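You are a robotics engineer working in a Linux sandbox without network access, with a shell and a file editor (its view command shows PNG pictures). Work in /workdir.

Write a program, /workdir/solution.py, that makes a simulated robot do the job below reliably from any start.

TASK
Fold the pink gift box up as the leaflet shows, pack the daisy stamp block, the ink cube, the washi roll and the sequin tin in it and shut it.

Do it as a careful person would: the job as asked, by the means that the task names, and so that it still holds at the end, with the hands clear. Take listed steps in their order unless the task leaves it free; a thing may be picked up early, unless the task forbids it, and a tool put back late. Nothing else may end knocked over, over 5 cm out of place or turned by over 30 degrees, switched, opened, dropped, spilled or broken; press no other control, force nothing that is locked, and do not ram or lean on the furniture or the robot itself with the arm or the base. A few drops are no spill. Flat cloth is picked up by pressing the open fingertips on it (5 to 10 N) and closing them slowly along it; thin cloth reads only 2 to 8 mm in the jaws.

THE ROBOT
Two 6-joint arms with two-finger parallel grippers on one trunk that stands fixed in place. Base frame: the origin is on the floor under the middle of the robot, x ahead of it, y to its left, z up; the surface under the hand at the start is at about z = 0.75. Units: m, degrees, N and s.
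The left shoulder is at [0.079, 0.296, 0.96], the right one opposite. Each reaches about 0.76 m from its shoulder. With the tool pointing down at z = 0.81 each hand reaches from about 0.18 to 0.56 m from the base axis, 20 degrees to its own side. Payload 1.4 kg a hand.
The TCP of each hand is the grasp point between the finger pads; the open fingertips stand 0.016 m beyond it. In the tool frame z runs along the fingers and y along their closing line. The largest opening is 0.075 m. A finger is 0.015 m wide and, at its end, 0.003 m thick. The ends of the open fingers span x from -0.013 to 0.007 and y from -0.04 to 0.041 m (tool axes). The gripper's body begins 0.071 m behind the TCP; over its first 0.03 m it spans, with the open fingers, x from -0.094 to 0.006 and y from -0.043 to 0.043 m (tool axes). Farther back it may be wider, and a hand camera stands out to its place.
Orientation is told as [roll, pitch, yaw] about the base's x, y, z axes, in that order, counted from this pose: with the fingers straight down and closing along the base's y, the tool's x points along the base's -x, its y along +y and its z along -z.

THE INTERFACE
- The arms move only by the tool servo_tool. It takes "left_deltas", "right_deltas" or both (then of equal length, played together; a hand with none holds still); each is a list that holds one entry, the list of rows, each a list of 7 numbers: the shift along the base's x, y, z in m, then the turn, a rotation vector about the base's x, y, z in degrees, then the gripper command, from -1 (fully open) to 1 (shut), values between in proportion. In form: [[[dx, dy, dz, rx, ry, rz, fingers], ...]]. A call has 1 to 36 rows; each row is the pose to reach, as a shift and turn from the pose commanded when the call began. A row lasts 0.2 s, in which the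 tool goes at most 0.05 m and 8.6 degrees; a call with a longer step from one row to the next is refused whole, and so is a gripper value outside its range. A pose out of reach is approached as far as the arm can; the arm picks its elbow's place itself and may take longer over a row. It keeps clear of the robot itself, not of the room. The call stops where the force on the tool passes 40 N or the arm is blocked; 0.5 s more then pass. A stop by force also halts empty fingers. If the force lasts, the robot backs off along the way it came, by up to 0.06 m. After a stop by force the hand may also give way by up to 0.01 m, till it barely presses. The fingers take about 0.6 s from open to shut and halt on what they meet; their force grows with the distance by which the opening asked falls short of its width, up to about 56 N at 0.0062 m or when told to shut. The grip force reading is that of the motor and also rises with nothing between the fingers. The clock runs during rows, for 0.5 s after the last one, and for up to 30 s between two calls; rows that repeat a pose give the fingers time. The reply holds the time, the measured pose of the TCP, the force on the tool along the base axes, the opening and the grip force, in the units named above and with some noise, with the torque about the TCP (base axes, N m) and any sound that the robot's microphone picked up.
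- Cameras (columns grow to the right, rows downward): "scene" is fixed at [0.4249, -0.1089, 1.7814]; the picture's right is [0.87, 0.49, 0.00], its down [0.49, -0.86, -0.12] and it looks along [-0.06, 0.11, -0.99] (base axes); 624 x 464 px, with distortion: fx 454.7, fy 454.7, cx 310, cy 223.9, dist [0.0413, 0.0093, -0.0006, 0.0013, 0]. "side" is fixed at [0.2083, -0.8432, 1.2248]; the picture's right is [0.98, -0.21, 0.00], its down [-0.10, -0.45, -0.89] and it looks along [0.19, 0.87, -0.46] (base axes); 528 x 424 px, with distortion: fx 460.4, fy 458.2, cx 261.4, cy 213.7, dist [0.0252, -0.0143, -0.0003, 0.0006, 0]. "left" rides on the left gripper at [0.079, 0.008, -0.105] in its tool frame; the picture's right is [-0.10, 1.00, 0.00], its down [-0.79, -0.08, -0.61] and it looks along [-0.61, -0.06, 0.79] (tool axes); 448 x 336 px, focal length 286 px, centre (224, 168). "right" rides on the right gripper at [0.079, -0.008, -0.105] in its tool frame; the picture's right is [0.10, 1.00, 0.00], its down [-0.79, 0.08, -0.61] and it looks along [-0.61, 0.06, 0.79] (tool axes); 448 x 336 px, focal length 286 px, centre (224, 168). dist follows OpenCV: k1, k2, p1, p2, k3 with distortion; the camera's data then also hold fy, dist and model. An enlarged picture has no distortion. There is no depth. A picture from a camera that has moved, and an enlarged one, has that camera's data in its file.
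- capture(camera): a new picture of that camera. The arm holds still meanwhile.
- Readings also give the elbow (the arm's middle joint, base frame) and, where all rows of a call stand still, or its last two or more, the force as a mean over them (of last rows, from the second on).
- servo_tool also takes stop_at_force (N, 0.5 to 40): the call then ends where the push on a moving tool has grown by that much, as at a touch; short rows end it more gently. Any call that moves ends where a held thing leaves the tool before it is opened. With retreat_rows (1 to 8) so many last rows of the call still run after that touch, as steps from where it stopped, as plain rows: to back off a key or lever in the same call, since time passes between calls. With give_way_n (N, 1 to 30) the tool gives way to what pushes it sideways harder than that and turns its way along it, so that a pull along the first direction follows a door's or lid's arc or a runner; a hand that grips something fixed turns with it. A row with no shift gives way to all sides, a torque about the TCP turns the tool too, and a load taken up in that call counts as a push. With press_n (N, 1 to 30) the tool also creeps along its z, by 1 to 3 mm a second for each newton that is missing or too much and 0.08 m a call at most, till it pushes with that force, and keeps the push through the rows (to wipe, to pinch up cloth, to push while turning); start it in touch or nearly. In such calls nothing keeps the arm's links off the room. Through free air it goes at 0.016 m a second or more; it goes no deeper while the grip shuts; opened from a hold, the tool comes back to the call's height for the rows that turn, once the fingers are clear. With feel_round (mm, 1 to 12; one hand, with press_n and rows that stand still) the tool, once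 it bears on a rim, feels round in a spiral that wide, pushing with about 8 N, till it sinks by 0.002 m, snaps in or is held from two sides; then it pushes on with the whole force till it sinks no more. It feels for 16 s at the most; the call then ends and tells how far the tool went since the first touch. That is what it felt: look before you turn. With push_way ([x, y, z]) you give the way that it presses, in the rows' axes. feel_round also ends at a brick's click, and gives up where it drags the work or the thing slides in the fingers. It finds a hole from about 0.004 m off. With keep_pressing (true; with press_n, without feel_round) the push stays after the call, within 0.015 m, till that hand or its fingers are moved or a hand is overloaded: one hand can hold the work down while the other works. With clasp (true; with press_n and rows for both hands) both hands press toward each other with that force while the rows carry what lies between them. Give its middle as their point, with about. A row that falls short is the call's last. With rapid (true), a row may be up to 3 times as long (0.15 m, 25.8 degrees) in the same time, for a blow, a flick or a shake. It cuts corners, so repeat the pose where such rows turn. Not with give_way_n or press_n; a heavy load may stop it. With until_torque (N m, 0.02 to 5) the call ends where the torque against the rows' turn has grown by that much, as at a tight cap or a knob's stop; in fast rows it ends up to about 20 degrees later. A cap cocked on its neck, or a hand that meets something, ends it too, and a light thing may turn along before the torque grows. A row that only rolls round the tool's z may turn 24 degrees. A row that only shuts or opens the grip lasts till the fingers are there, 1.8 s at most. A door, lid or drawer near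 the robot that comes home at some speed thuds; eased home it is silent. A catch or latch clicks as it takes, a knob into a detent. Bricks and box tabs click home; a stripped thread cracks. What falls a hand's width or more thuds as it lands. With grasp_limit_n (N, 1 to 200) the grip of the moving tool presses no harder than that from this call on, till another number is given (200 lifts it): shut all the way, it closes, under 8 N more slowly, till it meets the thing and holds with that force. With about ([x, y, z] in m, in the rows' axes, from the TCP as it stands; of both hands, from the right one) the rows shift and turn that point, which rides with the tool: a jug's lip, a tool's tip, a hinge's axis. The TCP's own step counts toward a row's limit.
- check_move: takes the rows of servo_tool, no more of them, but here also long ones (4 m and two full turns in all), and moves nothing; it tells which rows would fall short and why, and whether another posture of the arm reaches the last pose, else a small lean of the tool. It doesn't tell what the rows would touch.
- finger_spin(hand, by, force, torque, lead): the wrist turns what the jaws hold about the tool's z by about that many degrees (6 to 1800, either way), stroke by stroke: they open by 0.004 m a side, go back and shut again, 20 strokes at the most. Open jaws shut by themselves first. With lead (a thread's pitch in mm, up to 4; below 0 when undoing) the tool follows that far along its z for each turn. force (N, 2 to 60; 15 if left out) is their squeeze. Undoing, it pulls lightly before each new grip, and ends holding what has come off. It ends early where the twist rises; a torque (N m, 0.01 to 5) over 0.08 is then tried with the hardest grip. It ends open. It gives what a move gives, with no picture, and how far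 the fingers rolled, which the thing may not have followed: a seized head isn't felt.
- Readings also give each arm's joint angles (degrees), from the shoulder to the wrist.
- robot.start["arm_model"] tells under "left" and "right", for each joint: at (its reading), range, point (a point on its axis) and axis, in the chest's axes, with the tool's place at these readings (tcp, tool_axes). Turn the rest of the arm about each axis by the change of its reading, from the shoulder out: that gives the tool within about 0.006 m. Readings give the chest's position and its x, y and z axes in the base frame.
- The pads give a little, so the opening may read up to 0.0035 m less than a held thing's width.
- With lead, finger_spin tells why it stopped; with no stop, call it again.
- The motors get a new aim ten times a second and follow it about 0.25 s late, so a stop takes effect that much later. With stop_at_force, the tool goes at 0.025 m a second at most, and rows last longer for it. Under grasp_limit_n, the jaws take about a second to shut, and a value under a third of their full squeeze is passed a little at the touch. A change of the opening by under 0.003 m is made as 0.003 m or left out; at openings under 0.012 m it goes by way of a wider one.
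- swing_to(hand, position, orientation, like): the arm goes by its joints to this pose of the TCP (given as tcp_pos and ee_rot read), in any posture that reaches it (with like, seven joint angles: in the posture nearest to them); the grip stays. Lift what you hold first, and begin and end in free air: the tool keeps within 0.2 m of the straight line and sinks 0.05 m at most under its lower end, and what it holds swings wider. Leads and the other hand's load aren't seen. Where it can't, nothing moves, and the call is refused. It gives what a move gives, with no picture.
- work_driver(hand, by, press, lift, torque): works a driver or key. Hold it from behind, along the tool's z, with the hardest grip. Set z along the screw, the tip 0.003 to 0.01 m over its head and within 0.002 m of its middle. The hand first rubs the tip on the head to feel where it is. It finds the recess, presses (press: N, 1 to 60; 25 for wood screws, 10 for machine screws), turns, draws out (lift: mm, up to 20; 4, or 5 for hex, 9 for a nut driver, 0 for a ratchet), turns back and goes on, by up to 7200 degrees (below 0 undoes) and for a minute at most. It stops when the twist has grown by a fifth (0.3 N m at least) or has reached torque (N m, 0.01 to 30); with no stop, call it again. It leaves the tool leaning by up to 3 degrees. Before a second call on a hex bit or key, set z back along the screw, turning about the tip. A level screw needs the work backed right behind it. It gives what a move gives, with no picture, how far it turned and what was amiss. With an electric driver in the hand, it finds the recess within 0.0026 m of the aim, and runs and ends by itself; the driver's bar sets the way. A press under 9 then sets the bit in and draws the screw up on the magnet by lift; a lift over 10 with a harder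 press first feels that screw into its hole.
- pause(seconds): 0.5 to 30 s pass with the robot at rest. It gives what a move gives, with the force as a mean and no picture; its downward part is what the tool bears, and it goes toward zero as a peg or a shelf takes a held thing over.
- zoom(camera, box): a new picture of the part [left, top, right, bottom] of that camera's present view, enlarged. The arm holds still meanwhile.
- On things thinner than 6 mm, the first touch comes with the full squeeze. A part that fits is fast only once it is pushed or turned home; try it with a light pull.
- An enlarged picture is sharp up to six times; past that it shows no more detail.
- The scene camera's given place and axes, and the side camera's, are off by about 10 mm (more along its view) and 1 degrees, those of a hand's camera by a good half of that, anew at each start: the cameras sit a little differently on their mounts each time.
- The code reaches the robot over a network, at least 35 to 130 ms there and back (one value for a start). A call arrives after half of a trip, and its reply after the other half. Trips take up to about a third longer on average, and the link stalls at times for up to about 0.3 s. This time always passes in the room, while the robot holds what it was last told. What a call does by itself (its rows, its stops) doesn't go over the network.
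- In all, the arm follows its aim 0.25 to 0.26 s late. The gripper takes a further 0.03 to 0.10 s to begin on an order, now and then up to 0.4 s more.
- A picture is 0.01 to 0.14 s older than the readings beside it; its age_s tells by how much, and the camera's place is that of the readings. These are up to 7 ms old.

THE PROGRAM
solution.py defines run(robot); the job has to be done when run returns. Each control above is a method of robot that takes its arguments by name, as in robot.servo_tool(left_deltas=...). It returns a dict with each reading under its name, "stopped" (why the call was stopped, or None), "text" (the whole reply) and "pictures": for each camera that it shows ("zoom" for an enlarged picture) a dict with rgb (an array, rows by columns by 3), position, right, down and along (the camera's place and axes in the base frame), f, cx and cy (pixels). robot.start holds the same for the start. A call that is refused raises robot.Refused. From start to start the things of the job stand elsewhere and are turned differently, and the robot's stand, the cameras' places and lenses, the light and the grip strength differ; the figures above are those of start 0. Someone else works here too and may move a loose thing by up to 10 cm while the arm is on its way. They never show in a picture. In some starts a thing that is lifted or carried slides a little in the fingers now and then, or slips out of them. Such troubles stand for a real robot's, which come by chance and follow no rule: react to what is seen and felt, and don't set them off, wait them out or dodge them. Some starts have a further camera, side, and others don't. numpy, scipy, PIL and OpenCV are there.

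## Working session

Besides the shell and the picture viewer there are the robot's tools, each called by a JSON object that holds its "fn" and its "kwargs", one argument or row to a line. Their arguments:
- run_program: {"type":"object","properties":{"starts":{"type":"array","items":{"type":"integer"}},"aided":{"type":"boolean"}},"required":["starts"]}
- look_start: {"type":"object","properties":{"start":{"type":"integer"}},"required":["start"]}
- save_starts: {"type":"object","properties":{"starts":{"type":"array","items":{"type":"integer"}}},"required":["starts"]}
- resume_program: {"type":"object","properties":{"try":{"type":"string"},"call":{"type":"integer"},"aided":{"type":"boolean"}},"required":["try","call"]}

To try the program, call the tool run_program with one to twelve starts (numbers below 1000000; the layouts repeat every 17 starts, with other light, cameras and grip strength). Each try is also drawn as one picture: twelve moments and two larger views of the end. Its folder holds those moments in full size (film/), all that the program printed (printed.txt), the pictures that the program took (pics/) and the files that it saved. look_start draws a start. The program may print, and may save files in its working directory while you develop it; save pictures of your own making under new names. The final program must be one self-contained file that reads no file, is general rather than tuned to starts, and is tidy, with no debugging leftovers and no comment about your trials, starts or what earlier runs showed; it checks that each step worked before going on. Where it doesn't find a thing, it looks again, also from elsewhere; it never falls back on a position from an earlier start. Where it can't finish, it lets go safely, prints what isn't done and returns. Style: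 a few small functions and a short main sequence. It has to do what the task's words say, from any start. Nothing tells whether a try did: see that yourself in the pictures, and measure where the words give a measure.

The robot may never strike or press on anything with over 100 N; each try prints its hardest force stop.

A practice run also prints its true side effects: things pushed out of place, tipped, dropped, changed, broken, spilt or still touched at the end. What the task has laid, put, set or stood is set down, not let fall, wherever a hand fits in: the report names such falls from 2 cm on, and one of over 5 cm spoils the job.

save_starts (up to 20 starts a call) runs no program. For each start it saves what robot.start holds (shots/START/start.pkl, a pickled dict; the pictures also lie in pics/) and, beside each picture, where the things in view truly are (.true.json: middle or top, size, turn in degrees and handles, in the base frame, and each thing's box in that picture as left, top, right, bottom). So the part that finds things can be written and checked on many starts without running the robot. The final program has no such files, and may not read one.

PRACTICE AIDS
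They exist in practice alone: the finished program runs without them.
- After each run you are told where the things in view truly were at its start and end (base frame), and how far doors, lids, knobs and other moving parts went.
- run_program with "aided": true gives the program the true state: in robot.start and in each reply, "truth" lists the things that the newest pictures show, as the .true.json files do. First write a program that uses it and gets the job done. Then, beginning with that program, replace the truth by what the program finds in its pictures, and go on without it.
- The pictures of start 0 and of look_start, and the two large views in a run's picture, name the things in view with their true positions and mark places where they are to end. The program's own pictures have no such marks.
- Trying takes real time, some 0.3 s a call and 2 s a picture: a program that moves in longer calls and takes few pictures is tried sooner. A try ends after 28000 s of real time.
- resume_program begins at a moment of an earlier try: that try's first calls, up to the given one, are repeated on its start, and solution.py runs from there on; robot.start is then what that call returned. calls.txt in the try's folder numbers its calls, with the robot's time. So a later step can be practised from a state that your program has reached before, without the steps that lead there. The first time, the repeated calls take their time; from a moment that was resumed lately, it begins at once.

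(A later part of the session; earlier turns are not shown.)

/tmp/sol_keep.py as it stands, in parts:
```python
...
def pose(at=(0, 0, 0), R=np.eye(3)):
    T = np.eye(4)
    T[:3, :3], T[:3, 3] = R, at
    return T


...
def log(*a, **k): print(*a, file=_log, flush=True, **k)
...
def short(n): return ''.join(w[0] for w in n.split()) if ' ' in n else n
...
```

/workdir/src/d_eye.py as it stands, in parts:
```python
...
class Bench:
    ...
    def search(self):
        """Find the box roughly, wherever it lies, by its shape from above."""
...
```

{"fn": "run_program", "kwargs": {
  "starts": [4,1,3,8,11,13],
  "aided": true
}}

```text
start 4: the program ran to its end; ended at 962 s after 494 calls; force stops 0; side effects: none; picture: runs/086_start4/film.png
truly, at the start (base frame, m): pink gift box middle [0.431, -0.19, 0.751], turned 141.0 degrees; daisy stamp block middle [0.361, 0.151, 0.768], turned 20.0 degrees; pink gift box inside top [0.43, -0.191, 0.753], turned 141.0 degrees; ink cube middle [0.438, 0.173, 0.768], turned 10.0 degrees; washi roll middle [0.386, 0.065, 0.768], turned -164.0 degrees; sequin tin middle [0.463, 0.087, 0.767], turned 26.0 degrees; order board middle [0.412, 0.119, 0.754], turned 16.0 degrees; pink gift box right side middle [0.338, -0.113, 0.751], turned to 0.0 degrees (shut 90.0, open 0.0); pink gift box right back ear middle [0.268, -0.198, 0.751], turned to 0.0 degrees (shut 90.0, open 0.0); pink gift box right front ear middle [0.41, -0.026, 0.751], turned to -0.0 degrees (shut 90.0, open 0.0); pink gift box back wall middle [0.361, -0.275, 0.751], turned to -0.0 degrees (shut 90.0, open 0.0); pink gift box right lid wing middle [0.206, -0.289, 0.751], turned to 0.0 degrees (shut 90.0, open 0.0); pink gift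 box front wall middle [0.502, -0.104, 0.751], turned to -0.0 degrees (shut 90.0, open 0.0); pink gift box lid middle [0.294, -0.357, 0.751], turned to -0.0 degrees (shut 90.0, open 0.0); pink gift box wall top middle [0.519, -0.083, 0.751], turned to -0.0 degrees (shut 90.0, open 0.0); pink gift box inner wall middle [0.536, -0.062, 0.751], turned to -0.0 degrees (shut 90.0, open 0.0)
truly, at the end (base frame, m): pink gift box middle [0.385, -0.162, 0.752], turned -178.0 degrees; daisy stamp block middle [0.361, 0.151, 0.768], turned 20.0 degrees; pink gift box inside top [0.385, -0.163, 0.753], turned -178.0 degrees; ink cube middle [0.438, 0.173, 0.768], turned 10.0 degrees; washi roll middle [0.386, 0.065, 0.768], turned -164.0 degrees; sequin tin middle [0.463, 0.087, 0.767], turned 26.0 degrees; pink gift box left lid wing middle [0.503, -0.377, 0.752], turned to 0.4 degrees (shut 90.0, open 0.0); pink gift box lid middle [0.392, -0.378, 0.751], turned to 0.0 degrees (shut 90.0, open 0.0); pink gift box left back ear middle [0.458, -0.244, 0.776], turned to 87.0 degrees (shut 90.0, open 0.0); pink gift box lid flap middle [0.395, -0.479, 0.752], turned to 0.1 degrees (shut 90.0, open 0.0); pink gift box back wall middle [0.389, -0.272, 0.752], turned to -0.0 degrees (shut 90.0, open 0.0); pink gift box left side middle [0.482, -0.158, 0.776], turned to 89.3 degrees (shut 90.0, open 0.0); pink gift box right lid wing middle [0.282, -0.385, 0.752], turned to 0.0 degrees (shut 90.0, open 0.0); pink gift box right back ear middle [0.318, -0.248, 0.776], turned to 88.5 degrees (shut 90.0, open 0.0); gift box leaflet middle [0.719, -0.179, 0.883], turned -98.0 degrees; pink gift box right side middle [0.288, -0.165, 0.776], turned to 88.7 degrees (shut 90.0, open 0.0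)
truly, parts that move: pink gift box right side turns from 90 (shut) to 0 (open) degrees: 0 at the start, 0 to 143.1 on the way, 88.7 at the end; pink gift box right back ear turns from 90 (shut) to 0 (open) degrees: 0 at the start, -19.6 to 149.2 on the way, 88.5 at the end; pink gift box right front ear turns from 90 (shut) to 0 (open) degrees: -0 at the start, -19.7 to 142.5 on the way, 89.6 at the end; pink gift box back wall turns from 90 (shut) to 0 (open) degrees: -0 at the start, -0.1 to 0.2 on the way, -0 at the end; pink gift box right lid wing turns from 90 (shut) to 0 (open) degrees: 0 at the start, 0 to 0 on the way, 0 at the end; pink gift box front wall turns from 90 (shut) to 0 (open) degrees: -0 at the start, -0.1 to 90.9 on the way, 89.5 at the end; pink gift box lid turns from 90 (shut) to 0 (open) degrees: -0 at the start, -0.1 to 0.3 on the way, 0 at the end; pink gift box wall top turns from 90 (shut) to 0 (open) degrees: -0 at the start, -0 to 98.3 on the way, 80.5 at the end

start 1: the program ran to its end; ended at 1518 s after 696 calls; force stops 0; side effects: none; picture: runs/086_start1/film.png
truly, at the start (base frame, m): pink gift box middle [0.393, -0.133, 0.751], turned -165.0 degrees; daisy stamp block middle [0.547, 0.223, 0.768], turned -144.0 degrees; pink gift box inside top [0.393, -0.135, 0.753], turned -165.0 degrees; ink cube middle [0.478, 0.181, 0.768], turned -154.0 degrees; washi roll middle [0.5, 0.299, 0.768], turned 32.0 degrees; sequin tin middle [0.431, 0.257, 0.767], turned -138.0 degrees; pink gift box right front ear middle [0.247, -0.055, 0.751], turned to -0.0 degrees (shut 90.0, open 0.0); pink gift box right side middle [0.276, -0.164, 0.751], turned to 0.0 degrees (shut 90.0, open 0.0); pink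 gift box front wall middle [0.364, -0.026, 0.751], turned to -0.0 degrees (shut 90.0, open 0.0); pink gift box wall top middle [0.357, 0.0, 0.751], turned to -0.0 degrees (shut 90.0, open 0.0); pink gift box inner wall middle [0.35, 0.026, 0.751], turned to 0.0 degrees (shut 90.0, open 0.0); order board middle [0.489, 0.24, 0.754], turned -148.0 degrees; pink gift box right back ear middle [0.304, -0.271, 0.751], turned to 0.0 degrees (shut 90.0, open 0.0); pink gift box left front ear middle [0.48, 0.006, 0.751], turned to -0.0 degrees (shut 90.0, open 0.0); pink gift box back wall middle [0.421, -0.24, 0.751], turned to -0.0 degrees (shut 90.0, open 0.0); pink gift box left side middle [0.509, -0.102, 0.751], turned to 0.0 degrees (shut 90.0, open 0.0)
truly, at the end (base frame, m): pink gift box middle [0.384, -0.145, 0.751], turned 179.0 degrees; daisy stamp block middle [0.342, -0.171, 0.763], turned 179.0 degrees; pink gift box inside top [0.384, -0.146, 0.753], turned 179.0 degrees; ink cube middle [0.418, -0.16, 0.763], turned -165.0 degrees; washi roll middle [0.344, -0.106, 0.763], turned -43.0 degrees; sequin tin middle [0.423, -0.104, 0.762], turned 152.0 degrees; pink gift box wall top middle [0.385, -0.061, 0.8], turned to 81.9 degrees (shut 90.0, open 0.0); pink gift box right front ear middle [0.318, -0.06, 0.776], turned to 89.6 degrees (shut 90.0, open 0.0); pink gift box front wall middle [0.385, -0.058, 0.776], turned to 89.5 degrees (shut 90.0, open 0.0); pink gift box inner wall middle [0.385, -0.065, 0.777], turned to 97.2 degrees (shut 90.0, open 0.0); pink gift box lid flap middle [0.385, -0.069, 0.773], turned to 84.9 degrees (shut 90.0, open 0.0); pink gift box lid middle [0.384, -0.152, 0.796], turned to 94.8 degrees (shut 90.0, open 0.0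); pink gift box right side middle [0.287, -0.143, 0.776], turned to 89.6 degrees (shut 90.0, open 0.0); pink gift box right lid wing middle [0.293, -0.148, 0.777], turned to 91.6 degrees (shut 90.0, open 0.0); pink gift box left front ear middle [0.453, -0.062, 0.776], turned to 89.6 degrees (shut 90.0, open 0.0); pink gift box left lid wing middle [0.475, -0.15, 0.777], turned to 92.0 degrees (shut 90.0, open 0.0)
truly, parts that move: pink gift box right front ear turns from 90 (shut) to 0 (open) degrees: -0 at the start, -26.8 to 145.2 on the way, 89.6 at the end; pink gift box right side turns from 90 (shut) to 0 (open) degrees: 0 at the start, 0 to 145.7 on the way, 89.6 at the end; pink gift box front wall turns from 90 (shut) to 0 (open) degrees: -0 at the start, -0.1 to 90.8 on the way, 89.5 at the end; pink gift box wall top turns from 90 (shut) to 0 (open) degrees: -0 at the start, -0 to 98.2 on the way, 81.9 at the end; pink gift box inner wall turns from 90 (shut) to 0 (open) degrees: 0 at the start, 0 to 108.7 on the way, 97.2 at the end; pink gift box right back ear turns from 90 (shut) to 0 (open) degrees: 0 at the start, -26.8 to 148.5 on the way, 89.4 at the end; pink gift box left front ear turns from 90 (shut) to 0 (open) degrees: -0 at the start, -19.7 to 145 on the way, 89.6 at the end; pink gift box back wall turns from 90 (shut) to 0 (open) degrees: -0 at the start, -0.1 to 90.5 on the way, 87.5 at the end

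start 3: the program ran to its end; ended at 879 s after 429 calls; force stops 1, the hardest at 44 N; side effects: none; picture: runs/086_start3/film.png
truly, at the start (base frame, m): pink gift box middle [0.552, -0.21, 0.751], turned 159.0 degrees; daisy stamp block middle [0.492, 0.154, 0.768], turned -45.0 degrees; pink gift box inside top [0.551, -0.212, 0.753], turned 159.0 degrees; ink cube middle [0.544, 0.093, 0.768], turned -55.0 degrees; washi roll middle [0.424, 0.095, 0.768], turned 131.0 degrees; sequin tin middle [0.476, 0.034, 0.767], turned -39.0 degrees; order board middle [0.484, 0.094, 0.754], turned -49.0 degrees; pink gift box right back ear middle [0.4, -0.27, 0.751], turned to 0.0 degrees (shut 90.0, open 0.0); pink gift box right side middle [0.439, -0.167, 0.751], turned to 0.0 degrees (shut 90.0, open 0.0); pink gift box right front ear middle [0.479, -0.062, 0.751], turned to -0.0 degrees (shut 90.0, open 0.0); pink gift box right lid wing middle [0.37, -0.375, 0.751], turned to 0.0 degrees (shut 90.0, open 0.0); pink gift box back wall middle [0.512, -0.313, 0.751], turned to -0.0 degrees (shut 90.0, open 0.0); pink gift box lid middle [0.475, -0.412, 0.751], turned to 0.0 degrees (shut 90.0, open 0.0); pink gift box front wall middle [0.591, -0.106, 0.751], turned to -0.0 degrees (shut 90.0, open 0.0); pink gift box wall top middle [0.601, -0.081, 0.751], turned to -0.0 degrees (shut 90.0, open 0.0); pink gift box inner wall middle [0.611, -0.056, 0.751], turned to 0.0 degrees (shut 90.0, open 0.0)
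truly, at the end (base frame, m): pink gift box middle [0.419, -0.217, 0.752], turned 165.0 degrees; daisy stamp block middle [0.492, 0.154, 0.768], turned -45.0 degrees; pink gift box inside top [0.418, -0.218, 0.753], turned 165.0 degrees; ink cube middle [0.544, 0.093, 0.768], turned -55.0 degrees; washi roll middle [0.424, 0.095, 0.768], turned 131.0 degrees; sequin tin middle [0.476, 0.034, 0.767], turned -39.0 degrees; pink gift box inner wall middle [0.443, -0.127, 0.807], turned to 43.0 degrees (shut 90.0, open 0.0); pink gift box right front ear middle [0.374, -0.116, 0.778], turned to 85.5 degrees (shut 90.0, open 0.0); pink gift box right side middle [0.324, -0.191, 0.776], turned to 85.6 degrees (shut 90.0, open 0.0); pink gift box wall top middle [0.448, -0.106, 0.793], turned to 57.1 degrees (shut 90.0, open 0.0); pink gift box front wall middle [0.445, -0.119, 0.771], turned to 52.4 degrees (shut 90.0, open 0.0); pink gift box right back ear middle [0.328, -0.279, 0.777], turned to 87.6 degrees (shut 90.0, open 0.0); pink gift box left front ear middle [0.509, -0.151, 0.779], turned to 82.6 degrees (shut 90.0, open 0.0); pink gift box left side middle [0.514, -0.242, 0.776], turned to 83.7 degrees (shut 90.0, open 0.0); pink gift box left back ear middle [0.466, -0.318, 0.778], turned to 85.9 degrees (shut 90.0, open 0.0); pink gift box back wall middle [0.39, -0.324, 0.752], turned to 0.0 degrees (shut 90.0, open 0.0)
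truly, parts that move: pink gift box right back ear turns from 90 (shut) to 0 (open) degrees: 0 at the start, -19 to 147.9 on the way, 87.6 at the end; pink gift box right side turns from 90 (shut) to 0 (open) degrees: 0 at the start, 0 to 142.8 on the way, 85.6 at the end; pink gift box right front ear turns from 90 (shut) to 0 (open) degrees: -0 at the start, -19 to 144.1 on the way, 85.5 at the end; pink gift box right lid wing turns from 90 (shut) to 0 (open) degrees: 0 at the start, 0 to 0 on the way, -0 at the end; pink gift box back wall turns from 90 (shut) to 0 (open) degrees: -0 at the start, -0.1 to 0.3 on the way, 0 at the end; pink gift box lid turns from 90 (shut) to 0 (open) degrees: 0 at the start, -0.1 to 0.2 on the way, -0 at the end; pink gift box front wall turns from 90 (shut) to 0 (open) degrees: -0 at the start, -0.1 to 91.8 on the way, 52.4 at the end; pink gift box wall top turns from 90 (shut) to 0 (open) degrees: -0 at the start, -0 to 98.3 on the way, 57.1 at the end

start 8: the program ran to its end; ended at 188 s after 106 calls; force stops 0; side effects: none; picture: runs/086_start8/film.png
truly, at the start (base frame, m): pink gift box middle [0.367, -0.228, 0.751], turned 179.0 degrees; daisy stamp block middle [0.442, 0.105, 0.768], turned -127.0 degrees; pink gift box inside top [0.367, -0.23, 0.753], turned 179.0 degrees; ink cube middle [0.39, 0.044, 0.768], turned -137.0 degrees; washi roll middle [0.374, 0.164, 0.768], turned 49.0 degrees; sequin tin middle [0.322, 0.103, 0.767], turned -121.0 degrees; pink gift box right front ear middle [0.249, -0.113, 0.751], turned to -0.0 degrees (shut 90.0, open 0.0); pink gift box front wall middle [0.37, -0.117, 0.751], turned to -0.0 degrees (shut 90.0, open 0.0); pink gift box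 wall top middle [0.37, -0.09, 0.751], turned to -0.0 degrees (shut 90.0, open 0.0); pink gift box right side middle [0.247, -0.225, 0.751], turned to 0.0 degrees (shut 90.0, open 0.0); pink gift box inner wall middle [0.371, -0.063, 0.751], turned to 0.0 degrees (shut 90.0, open 0.0); pink gift box left front ear middle [0.49, -0.118, 0.751], turned to -0.0 degrees (shut 90.0, open 0.0); pink gift box right back ear middle [0.245, -0.336, 0.751], turned to 0.0 degrees (shut 90.0, open 0.0); pink gift box back wall middle [0.365, -0.339, 0.751], turned to -0.0 degrees (shut 90.0, open 0.0); pink gift box left side middle [0.488, -0.231, 0.751], turned to 0.0 degrees (shut 90.0, open 0.0); order board middle [0.382, 0.104, 0.754], turned -131.0 degrees
truly, at the end (base frame, m): pink gift box middle [0.363, -0.228, 0.752], turned 179.0 degrees; daisy stamp block middle [0.442, 0.105, 0.768], turned -127.0 degrees; pink gift box inside top [0.363, -0.229, 0.753], turned 179.0 degrees; ink cube middle [0.39, 0.044, 0.768], turned -137.0 degrees; washi roll middle [0.374, 0.164, 0.768], turned 49.0 degrees; sequin tin middle [0.322, 0.103, 0.767], turned -121.0 degrees; pink gift box back wall middle [0.36, -0.338, 0.751], turned to -0.0 degrees (shut 90.0, open 0.0); pink gift box right back ear middle [0.24, -0.335, 0.752], turned to 0.0 degrees (shut 90.0, open 0.0); pink gift box right side middle [0.243, -0.225, 0.752], turned to 0.0 degrees (shut 90.0, open 0.0); pink gift box left back ear middle [0.481, -0.341, 0.752], turned to 0.0 degrees (shut 90.0, open 0.0); pink gift box left side middle [0.484, -0.231, 0.752], turned to 0.0 degrees (shut 90.0, open 0.0); pink gift box lid middle [0.358, -0.444, 0.751], turned to 0.0 degrees (shut 90.0, open 0.0); pink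 gift box front wall middle [0.366, -0.117, 0.752], turned to 0.0 degrees (shut 90.0, open 0.0); pink gift box right lid wing middle [0.247, -0.444, 0.752], turned to 0.0 degrees (shut 90.0, open 0.0); pink gift box wall top middle [0.367, -0.09, 0.752], turned to -0.0 degrees (shut 90.0, open 0.0); pink gift box right front ear middle [0.245, -0.112, 0.752], turned to -0.0 degrees (shut 90.0, open 0.0)
truly, parts that move: pink gift box right front ear turns from 90 (shut) to 0 (open) degrees: -0 at the start, -0 to -0 on the way, -0 at the end; pink gift box front wall turns from 90 (shut) to 0 (open) degrees: -0 at the start, -0 to -0 on the way, 0 at the end; pink gift box wall top turns from 90 (shut) to 0 (open) degrees: -0 at the start, -0 to -0 on the way, -0 at the end; pink gift box right side turns from 90 (shut) to 0 (open) degrees: 0 at the start, 0 to 0 on the way, 0 at the end; pink gift box inner wall turns from 90 (shut) to 0 (open) degrees: 0 at the start, 0 to 0 on the way, 0 at the end; pink gift box left front ear turns from 90 (shut) to 0 (open) degrees: -0 at the start, -0 to -0 on the way, -0 at the end; pink gift box right back ear turns from 90 (shut) to 0 (open) degrees: 0 at the start, 0 to 0 on the way, 0 at the end; pink gift box back wall turns from 90 (shut) to 0 (open) degrees: -0 at the start, -0 to -0 on the way, -0 at the end

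start 11: the program ran to its end; ended at 968 s after 481 calls; force stops 1, the hardest at 40 N; side effects: none; picture: runs/086_start11/film.png
truly, at the start (base frame, m): pink gift box middle [0.488, -0.3, 0.751], turned 168.0 degrees; daisy stamp block middle [0.515, 0.005, 0.768], turned 150.0 degrees; pink gift box inside top [0.488, -0.302, 0.753], turned 168.0 degrees; ink cube middle [0.449, 0.05, 0.768], turned 140.0 degrees; washi roll middle [0.565, 0.08, 0.768], turned -34.0 degrees; sequin tin middle [0.499, 0.125, 0.767], turned 156.0 degrees; pink gift box right side middle [0.37, -0.276, 0.751], turned to 0.0 degrees (shut 90.0, open 0.0); pink gift box right front ear middle [0.392, -0.165, 0.751], turned to -0.0 degrees (shut 90.0, open 0.0); pink gift box right back ear middle [0.348, -0.384, 0.751], turned to 0.0 degrees (shut 90.0, open 0.0); pink gift box front wall middle [0.51, -0.191, 0.751], turned to -0.0 degrees (shut 90.0, open 0.0); pink gift box back wall middle [0.466, -0.408, 0.751], turned to -0.0 degrees (shut 90.0, open 0.0); pink gift box wall top middle [0.516, -0.165, 0.751], turned to -0.0 degrees (shut 90.0, open 0.0); pink gift box inner wall middle [0.521, -0.138, 0.751], turned to 0.0 degrees (shut 90.0, open 0.0); pink gift box right lid wing middle [0.335, -0.493, 0.751], turned to 0.0 degrees (shut 90.0, open 0.0); pink gift box lid middle [0.444, -0.512, 0.751], turned to 0.0 degrees (shut 90.0, open 0.0); pink gift box left side middle [0.606, -0.324, 0.751], turned to 0.0 degrees (shut 90.0, open 0.0)
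truly, at the end (base frame, m): pink gift box middle [0.39, -0.231, 0.752], turned 168.0 degrees; daisy stamp block middle [0.515, 0.005, 0.768], turned 150.0 degrees; pink gift box inside top [0.389, -0.233, 0.753], turned 168.0 degrees; ink cube middle [0.449, 0.05, 0.768], turned 140.0 degrees; washi roll middle [0.565, 0.08, 0.768], turned -34.0 degrees; sequin tin middle [0.499, 0.125, 0.767], turned 156.0 degrees; pink gift box inner wall middle [0.41, -0.135, 0.809], turned to 71.4 degrees (shut 90.0, open 0.0); pink gift box right front ear middle [0.34, -0.132, 0.778], turned to 83.7 degrees (shut 90.0, open 0.0); pink gift box wall top middle [0.414, -0.117, 0.793], turned to 23.4 degrees (shut 90.0, open 0.0); pink gift box front wall middle [0.411, -0.132, 0.771], turned to 52.0 degrees (shut 90.0, open 0.0); pink gift box right side middle [0.293, -0.211, 0.776], turned to 85.3 degrees (shut 90.0, open 0.0); pink gift box left front ear middle [0.474, -0.163, 0.776], turned to 87.4 degrees (shut 90.0, open 0.0); pink gift box right back ear middle [0.302, -0.298, 0.778], turned to 88.2 degrees (shut 90.0, open 0.0); pink gift box left side middle [0.484, -0.252, 0.776], turned to 88.9 degrees (shut 90.0, open 0.0); pink gift box lid flap middle [0.323, -0.541, 0.751], turned to 0.0 degrees (shut 90.0, open 0.0); pink gift box left back ear middle [0.44, -0.33, 0.776], turned to 84.9 degrees (shut 90.0, open 0.0)
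truly, parts that move: pink gift box right side turns from 90 (shut) to 0 (open) degrees: 0 at the start, 0 to 143.5 on the way, 85.3 at the end; pink gift box right front ear turns from 90 (shut) to 0 (open) degrees: -0 at the start, -20.8 to 154.5 on the way, 83.7 at the end; pink gift box right back ear turns from 90 (shut) to 0 (open) degrees: 0 at the start, -20.8 to 148.7 on the way, 88.2 at the end; pink gift box front wall turns from 90 (shut) to 0 (open) degrees: -0 at the start, -0.1 to 90.8 on the way, 52 at the end; pink gift box back wall turns from 90 (shut) to 0 (open) degrees: -0 at the start, -0 to 3.6 on the way, 0 at the end; pink gift box wall top turns from 90 (shut) to 0 (open) degrees: -0 at the start, -0 to 98.3 on the way, 23.4 at the end; pink gift box inner wall turns from 90 (shut) to 0 (open) degrees: 0 at the start, -0.1 to 120.2 on the way, 71.4 at the end; pink gift box right lid wing turns from 90 (shut) to 0 (open) degrees: 0 at the start, 0 to 0 on the way, -0 at the end

start 13: the program ran to its end; ended at 1313 s after 634 calls; force stops 0; side effects: none; picture: runs/086_start13/film.png
truly, at the start (base frame, m): pink gift box middle [0.449, -0.085, 0.751], turned 168.0 degrees; daisy stamp block middle [0.365, 0.349, 0.768], turned -26.0 degrees; pink gift box inside top [0.448, -0.087, 0.753], turned 168.0 degrees; ink cube middle [0.434, 0.308, 0.768], turned -36.0 degrees; washi roll middle [0.32, 0.272, 0.768], turned 150.0 degrees; sequin tin middle [0.389, 0.231, 0.767], turned -20.0 degrees; pink gift box right side middle [0.331, -0.06, 0.751], turned to 0.0 degrees (shut 90.0, open 0.0); pink gift box right front ear middle [0.355, 0.05, 0.751], turned to -0.0 degrees (shut 90.0, open 0.0); pink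 gift box right back ear middle [0.308, -0.167, 0.751], turned to 0.0 degrees (shut 90.0, open 0.0); order board middle [0.377, 0.29, 0.754], turned -30.0 degrees; pink gift box front wall middle [0.472, 0.023, 0.751], turned to -0.0 degrees (shut 90.0, open 0.0); pink gift box wall top middle [0.478, 0.05, 0.751], turned to -0.0 degrees (shut 90.0, open 0.0); pink gift box back wall middle [0.425, -0.193, 0.751], turned to -0.0 degrees (shut 90.0, open 0.0); pink gift box inner wall middle [0.484, 0.076, 0.751], turned to -0.0 degrees (shut 90.0, open 0.0); pink gift box right lid wing middle [0.294, -0.276, 0.751], turned to 0.0 degrees (shut 90.0, open 0.0); pink gift box lid middle [0.403, -0.296, 0.751], turned to 0.0 degrees (shut 90.0, open 0.0)
truly, at the end (base frame, m): pink gift box middle [0.386, -0.135, 0.751], turned -174.0 degrees; daisy stamp block middle [0.339, -0.146, 0.763], turned -93.0 degrees; pink gift box inside top [0.386, -0.137, 0.753], turned -174.0 degrees; ink cube middle [0.419, -0.145, 0.763], turned -72.0 degrees; washi roll middle [0.338, -0.086, 0.763], turned 84.0 degrees; sequin tin middle [0.419, -0.078, 0.762], turned -98.0 degrees; pink gift box wall top middle [0.377, -0.052, 0.8], turned to 86.0 degrees (shut 90.0, open 0.0); pink gift box lid flap middle [0.378, -0.061, 0.801], turned to 90.9 degrees (shut 90.0, open 0.0); pink gift box right front ear middle [0.309, -0.059, 0.776], turned to 89.6 degrees (shut 90.0, open 0.0); pink gift box front wall middle [0.376, -0.049, 0.776], turned to 89.4 degrees (shut 90.0, open 0.0); pink gift box inner wall middle [0.377, -0.056, 0.776], turned to 93.1 degrees (shut 90.0, open 0.0); pink gift box lid middle [0.386, -0.144, 0.81], turned to 85.8 degrees (shut 90.0, open 0.0);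 pink gift box right lid wing middle [0.296, -0.148, 0.792], turned to 94.2 degrees (shut 90.0, open 0.0); pink gift box right side middle [0.289, -0.146, 0.776], turned to 89.0 degrees (shut 90.0, open 0.0); pink gift box left front ear middle [0.444, -0.045, 0.776], turned to 89.6 degrees (shut 90.0, open 0.0); pink gift box left lid wing middle [0.477, -0.129, 0.792], turned to 90.8 degrees (shut 90.0, open 0.0)
truly, parts that move: pink gift box right side turns from 90 (shut) to 0 (open) degrees: 0 at the start, 0 to 144.7 on the way, 89 at the end; pink gift box right front ear turns from 90 (shut) to 0 (open) degrees: -0 at the start, -24.1 to 143.1 on the way, 89.6 at the end; pink gift box right back ear turns from 90 (shut) to 0 (open) degrees: 0 at the start, -24.1 to 148.8 on the way, 89.3 at the end; pink gift box front wall turns from 90 (shut) to 0 (open) degrees: -0 at the start, -0.1 to 90.9 on the way, 89.4 at the end; pink gift box wall top turns from 90 (shut) to 0 (open) degrees: -0 at the start, -0 to 98.3 on the way, 86 at the end; pink gift box back wall turns from 90 (shut) to 0 (open) degrees: -0 at the start, -0.1 to 90.7 on the way, 86.7 at the end; pink gift box inner wall turns from 90 (shut) to 0 (open) degrees: -0 at the start, -0 to 108.5 on the way, 93.1 at the end; pink gift box right lid wing turns from 90 (shut) to 0 (open) degrees: 0 at the start, 0 to 157.9 on the way, 94.2 at the end
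```

```bash
cd /workdir && cat > dg.py <<'E'
#!/usr/bin/env python3
import sys,glob,re
for d in sorted(glob.glob(f'/workdir/runs/{sys.argv[1]}*')):
    out=[]
    for l in open(d+'/log.txt'):
        l=' '.join(l.split())
        if l.startswith('=='): out.append('|%s@%s|'%(l.split()[2],l.split()[7]))
        elif l.startswith('look'):
            m=re.search(r'\] (\w+ -?\d+\(.*)',l) or re.search(r'None (\w+ -?\d+)\(',l)
            if m: out.append(re.sub(r'\.\d','',m[1]).replace(' ',''))
            elif 'low' in l: out.append(l)
        elif l.startswith('goal'): pass
        elif l.startswith('WRONG'): out.append('WRONG' if 'place' not in l else 'WRONGPLACE')
        elif l.startswith('TEXT'):
            out.append('<left>' if 'left the tool' in l else '<'+re.sub(r"the commanded pose.*|approached as far as the arm can|\(the readings.*?\)",'',l[7:-2])[:130]+'>')
        elif l.startswith(('FAILED','MISHAP','IK','Not done','NOTE')): out.append(l[:260])
    print(d.split('/')[-1],re.sub(r'(IK short \w+ \d+) \[.*?\]( IK short.*?\])*',r'\1',' '.join(out)),'\n')
E
chmod +x dg.py; ./dg.py 086
```

```text
086_start1 |0@104| fs22(22) fs28(28) <left> <left> fs36(35) fs-18(80) WRONG fs-16(85) WRONG ns27(23) ns51(49) <left> ns81(80) ns-30(86) WRONG |1@435| nbe87(88) fbe87(85) nfe87(86) ffe86(86) |2@656| top17(18) front94(89) WRONG <heard: click, click> front93(89) WRONG |3@882| fw17(14) fw38(37) fw59(58) fw101(92) WRONG nw31(29) nw55(53) nw93(92) flap27(32) flap62(59) flap71(70) |4@1207| back33(32) |5@1280| <left> |6@1404| back32(32) <left> lid90(94) WRONG |7@1518| 

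086_start11 |0@94| fs26(24) <stopped in row 10 (right hand): the force on the tool passed its limit at 40 N ; > <left> MISHAP the far side would not stand up | the right arm was held up ['stroke', 'play'] fs36(32) <left> fs72(71) fs-28(88) WRONG ns25(26) <left> ns49(48) <left> ns2(79) WRONG ns77(85) WRONG |1@411| nbe93(88) WRONG fbe86(85) nfe83(83) ffe100(87) WRONG |2@615| top22(16) IK short left 4 front54(52) <left> IK short left 4 front51(52) <left> IK short left 4 front89(52) WRONG FAILED fold_front Stuck('the front wall did not lock') 

086_start13 |0@96| fs14(22) WRONG fs36(35) <left> fs81(80) fs-17(85) WRONG ns25(25) ns44(44) ns-6(86) WRONG |1@354| nbe90(88) fbe88(87) nfe86(84) ffe99(88) WRONG |2@548| <left> <left> top18(19) <heard: click, click> front94(89) WRONG |3@670| fw11(5) fw23(8) WRONG <left> <left> fw34(35) fw58(57) fw-15(91) WRONG <left> nw33(32) nw61(60) nw94(94) flap27(31) flap40(59) WRONG flap5(72) WRONG |4@1016| back32(33) |5@1087| |6@1200| back32(33) WRONGPLACE IK short right 2 <left> <left> lid84(85) FAILED shut_lid Stuck('the lid does not stay shut') 

086_start3 |0@98| fs20(24) fs38(36) fs74(83) WRONG <left> <left> ns26(25) ns41(40) <left> <stopped in row 8 (right hand): the arm was blocked (hand on something outside); > <stopped in row 8 (right hand): the force on the tool passed its limit at 44 N ; > MISHAP the near side would not stand up | the right arm was held up ['stroke', 'go', 'play'] ns79(80) IK short right 2 ns85(85) |1@375| nbe90(88) fbe87(86) nfe90(85) WRONG ffe75(78) WRONG |2@578| <left> <left> top17(19) IK short left 3 front54(52) IK short left 2 MISHAP the front wall did not lock | the double wall is not between the fingers ['click_tabs'] front75(52) WRONG IK short left 3 MISHAP the front wall did not lock | the double wall is not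 between the fingers ['click_tabs'] front74(52) WRONG FAILED fold_front Stuck('the front wall did not lock') 

086_start4 |0@97| fs-2(0) fs1(3) fs25(25) fs39(40) <left> fs80(80) fs-25(85) WRONG ns23(25) ns47(47) ns-15(85) WRONG |1@392| nbe90(88) fbe80(87) WRONG nfe91(84) WRONG ffe41(87) WRONG |2@587| top21(16) <heard: click, click> front89(89) |3@696| fw-1(0) fw-2(0) fw-1(0) fw-4(0) fw-1(0) fw-2(0) fw-4(0) fw-3(0) fw-2(0) FAILED fold_lid_flaps Stuck('the far wing would not stand up') 

086_start8 |0@103| FAILED fold_sides Stuck('the box could not be slid into reach') 
```

```bash
cd /workdir
f() { sed -n "/== done $2/,/$3/p" runs/086_start$1/log.txt | sed 's/TEXT.*left the tool.*/LEFT/' | tr -s ' ' | cut -c1-150 | head -${4:-40}; }
echo '#1'; f 1 2 '== done 3' | tail -n +5; echo '#11'; f 11 2 'FAILED' 22 | tail -n +5; echo '#3'; f 3 2 FAILED 22 | tail -n +7; echo '#4'; f 4 3 FAILED 7;  echo '#13'; f 13 3 FAILED 9;
```

```text
#1
hold r [-24 -38 7] e [-5 2 1] F [ 0 0 31] Ty-0.0 o4/0 box [-1 1 0 0 0] top:19
under l [-18 177 4] e [ 2 13 -3] F [-5 7 4] Ty-0.0 o0/40 box [-1 1 0 0 0] inner:1
0 l [-15 162 18] e [5 0 3] F [1 4 0] Ty0.0 o0/40 box [-1 1 0 0 0] front:5 inner:8 top:35
45 l [-24 128 66] e [-4 -2 1] F [ 0 4 -3] Ty-0.0 o0/41 box [-1 1 0 0 0] front:45 inner:7
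90 l [-17 69 83] e [ 3 -4 7] F [-1 2 4] Ty0.0 o50/1 box [-1 1 0 0 0] ffe:89 front:86 nfe:89
(149, [-1, -2, -5]) l [-20 56 70] e [ 0 0 -1] F [0 3 6] Ty-0.0 o56/1 box [-1 1 0 0 0] ffe:95 front:91 inner:12 nfe:92 top:51
(181, [-2, -3, -5]) l [-20 50 52] e [0 0 0] F [0 4 6] Ty0.0 o47/1 box [-1 1 0 0 0] ffe:98 fs:88 inner:13 nfe:95 ns:88 top:82
(213, [-1, -2, -4]) l [-26 52 32] e [-6 -1 -3] F [-1 4 3] Ty-0.0 o38/2 box [-1 1 0 0 0] ffe:92 fs:90 inner:26 nfe:92 ns:91 top:98
upright l [-25 88 21] e [-5 0 -3] F [-3 2 3] Ty0.0 o25/6 box [-1 1 0 0 0] ffe:91 inner:53 nfe:91
low l [-24 87 13] e [-4 -1 3] F [-2 2 17] Ty0.0 o25/8 box [-1 1 0 0 0] inner:59 nfe:90 top:97
squeezed l [-23 86 14] e [-3 -2 4] F [ 1 -2 2] Ty0.0 o16/21 box [-1 1 0 0 0] ffe:90 fs:89 inner:94 ns:89 top:75
drawn l [-22 85 16] e [-2 -3 -4] F [-2 1 16] Ty-0.1 o16/10 box [-1 1 0 0 0] front:89 inner:92 top:77
low l [-21 84 16] e [-1 -4 6] F [-1 1 17] Ty-0.0 o16/10 box [-1 1 0 0 0] 
squeezed l [-23 90 14] e [-3 2 4] F [-3 2 8] Ty-0.1 o9/30 box [-1 1 0 0 0] front:90 inner:109 top:72
drawn l [-18 87 26] e [ 2 -1 6] F [-2 2 24] Ty-0.2 o11/17 box [-1 1 0 0 0] inner:104 top:70
low l [-18 86 8] e [ 2 -2 -2] F [ 1 0 14] Ty-0.1 o11/8 box [-1 1 0 0 0] inner:108
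squeezed l [-20 88 4] e [ 0 0 -6] F [0 0 4] Ty-0.0 o9/34 box [-1 1 0 0 0] inner:109 top:72
drawn l [-19 88 27] e [1 0 7] F [-1 -1 32] Ty-0.1 o9/36 box [-1 1 0 0 0] inner:103 top:77
 look#23 [ 374. -216.] -11.5 sc 311 off [1 0 1 0 0] front 94(89.5)
WRONG front
hold r [-23 -36 7] e [-5 2 1] F [ 1 -3 30] Ty-0.0 o3/0 box [1 0 0 0 0] inner:101
under l [-21 164 7] e [-1 0 -1] F [-2 1 1] Ty0.0 o0/16 box [1 0 0 0 0] 
0 l [-12 157 24] e [ 8 -4 8] F [ 0 1 -2] Ty-0.0 o0/16 box [1 0 0 0 0] 
45 l [-22 130 63] e [-2 0 -2] F [-2 1 0] Ty-0.0 o0/16 box [1 0 0 0 0] 
90 l [-20 74 72] e [ 0 2 -4] F [-2 1 0] Ty0.0 o50/0 box [1 0 0 0 0] 
(149, [1, -2, -1]) l [-19 54 71] e [ 1 -3 -1] F [-2 1 1] Ty-0.0 o56/0 box [1 0 0 0 0] 
(181, [0, -2, -2]) l [-21 49 51] e [-1 -1 -1] F [-2 4 0] Ty0.0 o50/0 box [1 0 0 0 0] top:78
(213, [1, -2, 0]) l [-23 54 31] e [-3 1 -5] F [-2 3 0] Ty0.0 o38/1 box [1 0 0 0 0] 
upright l [-21 95 15] e [-1 7 -9] F [-1 4 1] Ty0.1 o10/6 box [1 0 0 0 0] top:80
TEXT ['heard: click, click']
low l [-20 94 5] e [ 0 6 -5] F [ 0 1 14] Ty0.0 o10/6 box [1 0 0 0 0] inner:100 top:81
squeezed l [-19 89 5] e [ 1 1 -5] F [ 2 -3 -1] Ty-0.1 o9/33 box [1 0 0 0 0] 
drawn l [-15 87 32] e [ 5 -1 12] F [ 0 0 22] Ty0.0 o9/29 box [1 0 0 0 0] 
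 look#24 [ 374. -215.] -11.5 sc 359 off [1 1 1 0 0] front 93(89.5)
WRONG front
== done 3 fold_front call 395 sim 882 real 906
#11
hold r [-23 -38 4] e [-2 2 0] F [ 0 0 28] Ty0.0 o5/0 box [-1 -1 0 0 0] top:16
under l [-16 176 7] e [ 4 11 0] F [-5 6 6] Ty-0.0 o0/41 box [-1 -1 0 0 0] inner:2
0 l [-17 176 10] e [ 3 14 -6] F [-2 8 0] Ty0.0 o0/42 box [-1 -1 0 0 0] inner:3 top:19
45 l [-24 126 65] e [-4 -4 0] F [ 1 3 -1] Ty-0.1 o0/41 box [-1 -1 0 0 0] front:44 inner:8 top:31
90 l [-18 69 83] e [ 2 -4 7] F [-1 2 2] Ty0.0 o50/0 box [-1 -1 0 0 0] ffe:90 front:89 nfe:90 ns:84 top:29
(149, [-1, -2, -5]) l [-17 55 74] e [ 3 -2 3] F [-1 3 6] Ty0.0 o54/1 box [-1 -1 0 0 0] ffe:92 front:91 inner:13 nfe:94 top:49
(181, [-2, -2, -5]) l [-17 49 54] e [ 3 -1 2] F [0 4 6] Ty-0.0 o48/2 box [-1 -1 0 0 0] ffe:95 fs:88 nfe:98 ns:89 top:83
(213, [-1, -2, -4]) l [-27 50 29] e [-7 -3 -6] F [-2 4 3] Ty0.0 o36/2 box [-1 -1 0 0 0] ffe:91 fs:91 inner:36 nfe:91 ns:90 top:98
IK short left 4 [ 55.8 68.5 41. 54.7 105.2 41.8]
upright l [-27 87 17] e [-6 -2 -6] F [-4 2 2] Ty0.0 o25/3 box [-1 -1 0 0 0] ffe:90 inner:57
low l [-26 88 16] e [-6 0 6] F [-3 1 18] Ty-0.0 o24/9 box [-1 -1 0 0 0] inner:60 nfe:90
squeezed l [-25 83 16] e [-5 -5 6] F [ 1 -1 2] Ty0.1 o19/25 box [-1 -1 0 0 0] front:89 inner:80 ns:89 top:84
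drawn l [-24 84 18] e [-4 -4 -2] F [-2 2 17] Ty-0.1 o17/10 box [-1 -1 0 0 0] inner:89 top:79
low l [-24 83 15] e [-4 -5 5] F [-2 1 15] Ty-0.0 o18/8 box [-1 -1 0 0 0] 
squeezed l [-26 88 10] e [-6 0 0] F [-1 -1 6] Ty0.2 o9/32 box [-1 -1 0 0 0] front:90 inner:109 top:71
drawn l [-16 88 35] e [ 4 0 15] F [-1 0 28] Ty0.0 o9/33 box [-1 -1 0 0 0] inner:110 top:70
low l [-15 87 37] e [ 5 -1 27] F [-2 2 24] Ty0.2 o9/34 box [-1 -2 0 0 0] 
squeezed l [-17 87 36] e [ 3 -1 26] F [-6 4 11] Ty-0.2 o9/39 box [-1 -2 0 0 0] 
#3
hold r [-23 -37 5] e [-3 2 0] F [ 0 0 30] Ty-0.0 o4/0 box [0 0 0 0 0] 
under l [-22 179 -1] e [-2 14 -8] F [-2 4 2] Ty-0.0 o0/40 box [0 0 0 0 0] 
0 l [-16 161 22] e [ 4 -1 7] F [-1 3 -1] Ty0.0 o0/39 box [0 0 0 0 0] front:6 inner:10 top:38
45 l [-24 127 66] e [-4 -3 2] F [-1 3 -1] Ty-0.1 o0/39 box [0 0 0 0 0] front:46 inner:9
90 l [-18 70 80] e [ 2 -2 4] F [-1 3 3] Ty0.0 o50/1 box [0 0 0 0 0] ffe:91 front:83 nfe:88 top:37
(149, [-2, -2, -3]) l [-19 54 73] e [ 1 -3 2] F [-1 3 4] Ty0.0 o53/1 box [-1 0 0 0 0] ffe:106 fs:70 front:91 inner:11 nfe:93 top:44
(181, [-2, -2, -5]) l [-17 48 59] e [ 3 -2 7] F [-1 5 8] Ty-0.0 o48/2 box [-1 0 0 0 0] ffe:115 fs:80 inner:14 nfe:107 ns:84 top:62
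(213, [-1, -4, -11]) l [-14 48 50] e [ 6 -5 14] F [-1 6 16] Ty0.0 o39/8 box [-1 -1 0 0 0] fs:90 inner:24 nfe:110 ns:90 top:74
IK short left 3 [53.8 68.2 41. 48.8 98.5 42.9]
IK short left 6 [ 54.3 68.4 41. 49. 100.3 42.7]
IK short left 8 [ 54.8 68.5 41. 49.2 102. 42.6]
IK short left 11 [ 55.4 68.7 41. 49.4 103.8 42.3]
upright l [-13 80 46] e [ 10 -11 23] F [-3 2 8] Ty0.0 o36/5 box [-1 -1 0 0 0] fs:92 inner:29 nfe:108 ns:91
low l [-12 77 47] e [ 9 -11 37] F [-6 6 23] Ty0.1 o36/4 box [-1 -1 0 0 0] nfe:107
squeezed l [-11 77 46] e [ 9 -11 36] F [-1 2 8] Ty0.0 o32/25 box [-1 -1 0 0 0] ffe:112 inner:36 nfe:100 top:70
drawn l [-10 82 38] e [10 -6 18] F [-2 2 22] Ty-0.0 o15/9 box [-1 -1 0 0 0] ffe:90 fs:90 inner:58 nfe:90 top:98
#4
== done 3 fold_front call 333 sim 696 real 716
goal 358 -150 0
 look#23 [ 354. -152.] 0.2 sc 196 off [1 1 1 0 0] 
clamp r [ 30 221 5] e [ 3 -3 5] F [ 2 0 29] Ty-0.3 o69/13 box [2 1 1 0 0] fs:89
roll r [ 29 221 3] e [ 2 -3 3] F [ 5 -1 29] Ty-0.4 o50/0 box [2 0 1 0 0] 
 look#24 [ 355. -152.] 0.3 sc 163 off [ 0 0 1 -1 0] fw -1(0.1)
clamp r [ 29 221 5] e [ 3 -3 5] F [ 1 1 29] Ty-0.7 o68/12 box [ 2 0 1 -1 0] 
#13
== done 3 fold_front call 318 sim 670 real 673
goal 377 -150 0
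 look#21 [ 375. -150.] -0.1 sc 172 off [-1 0 1 0 0] 
clamp r [ 31 223 6] e [ 3 -3 5] F [ 2 0 28] Ty-0.6 o66/9 box [0 0 1 0 0] 
roll r [ 26 222 6] e [-2 -4 5] F [ 0 0 22] Ty-0.2 o50/0 box [0 0 1 0 0] fw:6
 look#22 [ 375. -150.] 0.3 sc 201 off [0 0 1 0 0] fw 11(5.9)
clamp r [ 34 223 6] e [3 0 3] F [ 0 0 22] Ty-0.8 o71/1 box [0 0 1 0 0] 
roll r [ 32 221 4] e [ 1 -1 2] F [ 2 0 25] Ty-0.3 o46/0 box [1 0 1 0 0] fw:8
 look#23 [ 376. -151.] 0.6 sc 266 off [ 0 0 1 -1 0] fw 23(8.1)
```

```bash
cd /workdir && f() { sed -n "/== done $2/,/$3/p" runs/086_start$1/log.txt | sed 's/TEXT.*left the tool.*/LEFT/' | tr -s ' ' | cut -c1-150 | head -${4:-40}; }
echo '#1'; f 1 6 '== done 7'; echo '#13'; f 13 6 'FAILED'; grep -h "^cal\| cal \|mount" runs/086_start{4,13}/log.txt | sed 's/.*cal/cal/' | tr -s ' '
```

```text
#1
== done 6 pack_things call 633 sim 1404 real 1399
 look#37 [ 372. -154.] -2.1 sc 251 off [0 1 0 0 0] back 32(32.4)
touch [ 3.5 77.7 48. ] [-0. 82. 38.] [-1.4 0.1 2.7]
hold l [ 5 73 51] e [ 1 -4 3] F [ 1 -2 11] Ty0.1 o41/5 box [0 1 1 0 0] 
30 r [ 0 -38 138] e [0 0 1] F [ 2 -2 0] Ty0.0 o0/11 box [0 1 1 0 0] back:90 lid:29
60 r [ -1 -1 101] e [-1 0 0] F [ 0 -1 2] Ty0.0 o0/12 box [0 2 1 0 0] lid:60
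horn l [-2 71 45] e [-2 0 1] F [0 0 2] Ty-0.0 o33/0 box [0 2 0 0 0] 
70 r [-1 5 91] e [-1 -2 5] F [-2 -6 9] Ty0.1 o0/12 box [0 2 0 0 0] lid:67
LEFT
levered l [ 2 82 40] e [ 2 7 -2] F [-2 3 0] Ty0.0 o18/0 box [5 7 0 1 0] flap:99 inner:97 lid:69 top:82
76 r [ 5 11 83] e [5 1 7] F [-2 -3 7] Ty0.0 o0/12 box [5 7 0 1 0] back:88 lid:74
84 r [ 5 13 65] e [5 0 3] F [ 0 -1 5] Ty0.0 o0/11 box [5 7 0 1 0] back:87 flap:110 lid:87
pressed r [ 2 13 52] e [ 2 -1 0] F [1 0 4] Ty0.0 o0/12 box [5 9 0 1 0] flap:85 lid:95
 look#38 [ 381. -147.] -1.0 sc 187 off [-3 2 0 0 0] lid 90(94.8)
WRONG lid
== done 7 shut_lid call 696 sim 1518 real 1563
#13
== done 6 pack_things call 573 sim 1200 real 1189
 look#34 [ 381. -162.] -1.0 sc 217 off [-3 8 0 0 0] back 32(33.4)
WRONG place
hold l [ 2 78 55] e [ 3 -2 3] F [ 0 -2 13] Ty-0.0 o41/5 box [0 0 0 0 0] 
IK short right 2 [-44.9 51.5 73.2 85. 39.6 -42.3]
30 r [ 0 -39 138] e [ 0 -1 0] F [ 1 -3 0] Ty0.0 o0/0 box [ 0 30 4 3 2] back:90 inner:94 lid:10 top:85
60 r [ 0 0 101] e [0 1 0] F [ 1 -3 2] Ty-0.0 o0/0 box [ 3 31 12 4 8] lid:55 nbe:90
LEFT
horn l [-6 79 34] e [ -6 9 -11] F [-7 11 10] Ty-0.2 o34/8 box [ 7 17 13 4 8] flap:68 lid:62
70 r [ 4 2 96] e [ 4 -5 11] F [ -5 -15 16] Ty0.0 o0/0 box [ 9 16 10 5 6] flap:65 nbe:93
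LEFT
levered l [-2 92 29] e [ -2 17 -13] F [-1 5 0] Ty0.0 o17/0 box [14 25 0 6 0] back:89 flap:107 inner:93 lid:70 top:86
76 r [ 5 22 81] e [ 5 12 5] F [0 0 3] Ty-0.0 o0/0 box [11 21 0 6 0] back:88 flap:102 lid:76
84 r [ 4 24 67] e [ 4 12 5] F [ 0 -2 6] Ty0.0 o0/0 box [10 20 1 6 0] back:87 flap:109 lid:86
pressed r [ 4 28 63] e [ 4 14 11] F [-2 -4 13] Ty0.0 o0/0 box [10 21 0 6 0] back:90 flap:94
 look#35 [ 390. -135.] 4.9 sc 188 off [0 4 0 0 0] lid 84(85.8)
FAILED shut_lid Stuck('the lid does not stay shut') 
mount [-1.8 -0.8 2.6 0.2]
cal right [ 0.7 -0.4 0.1 -4.6 0. -5.6 -0.1 0.1 0.2 0.3 -0.1 -0. -30.2 6.4 6.5 -0.2 -0.3 -0.4 0. 0.1 0.1 0. 0. -0.2]
mount [-0.2 0.4 7. 0.9]
cal left [-0.2 -0.9 1. 2.3 -0.1 0.2 -0.2 -0.2 -0.1 0.2 0.3 -0. -4.2 5.1 2.6 0.3 -0.7 0.2 -0.2 0.2 0.1 -0.4 -0. -0.2]
mount [-5. 0.4 10.3 0.5]
cal right [-0.7 -1.2 0.5 -3.6 -2.4 -4. -0. 0.1 0. 0.5 0.2 -0. -6.7 4. 4. 0. -0.7 -1.1 -0.1 -0.2 0.1 -0.2 0.1 0.1]
mount [ 3.4 1.2 -1.7 -0.5]
cal left [ 0.7 -0.5 0.1 -3.2 1.7 -4.5 -0.2 0.2 0.1 0.1 0.2 0.1 -3.9 -1.4 9. -0.3 -0.9 -0.5 0.2 0.1 0.1 -0.4 -0.7 0. ]
```

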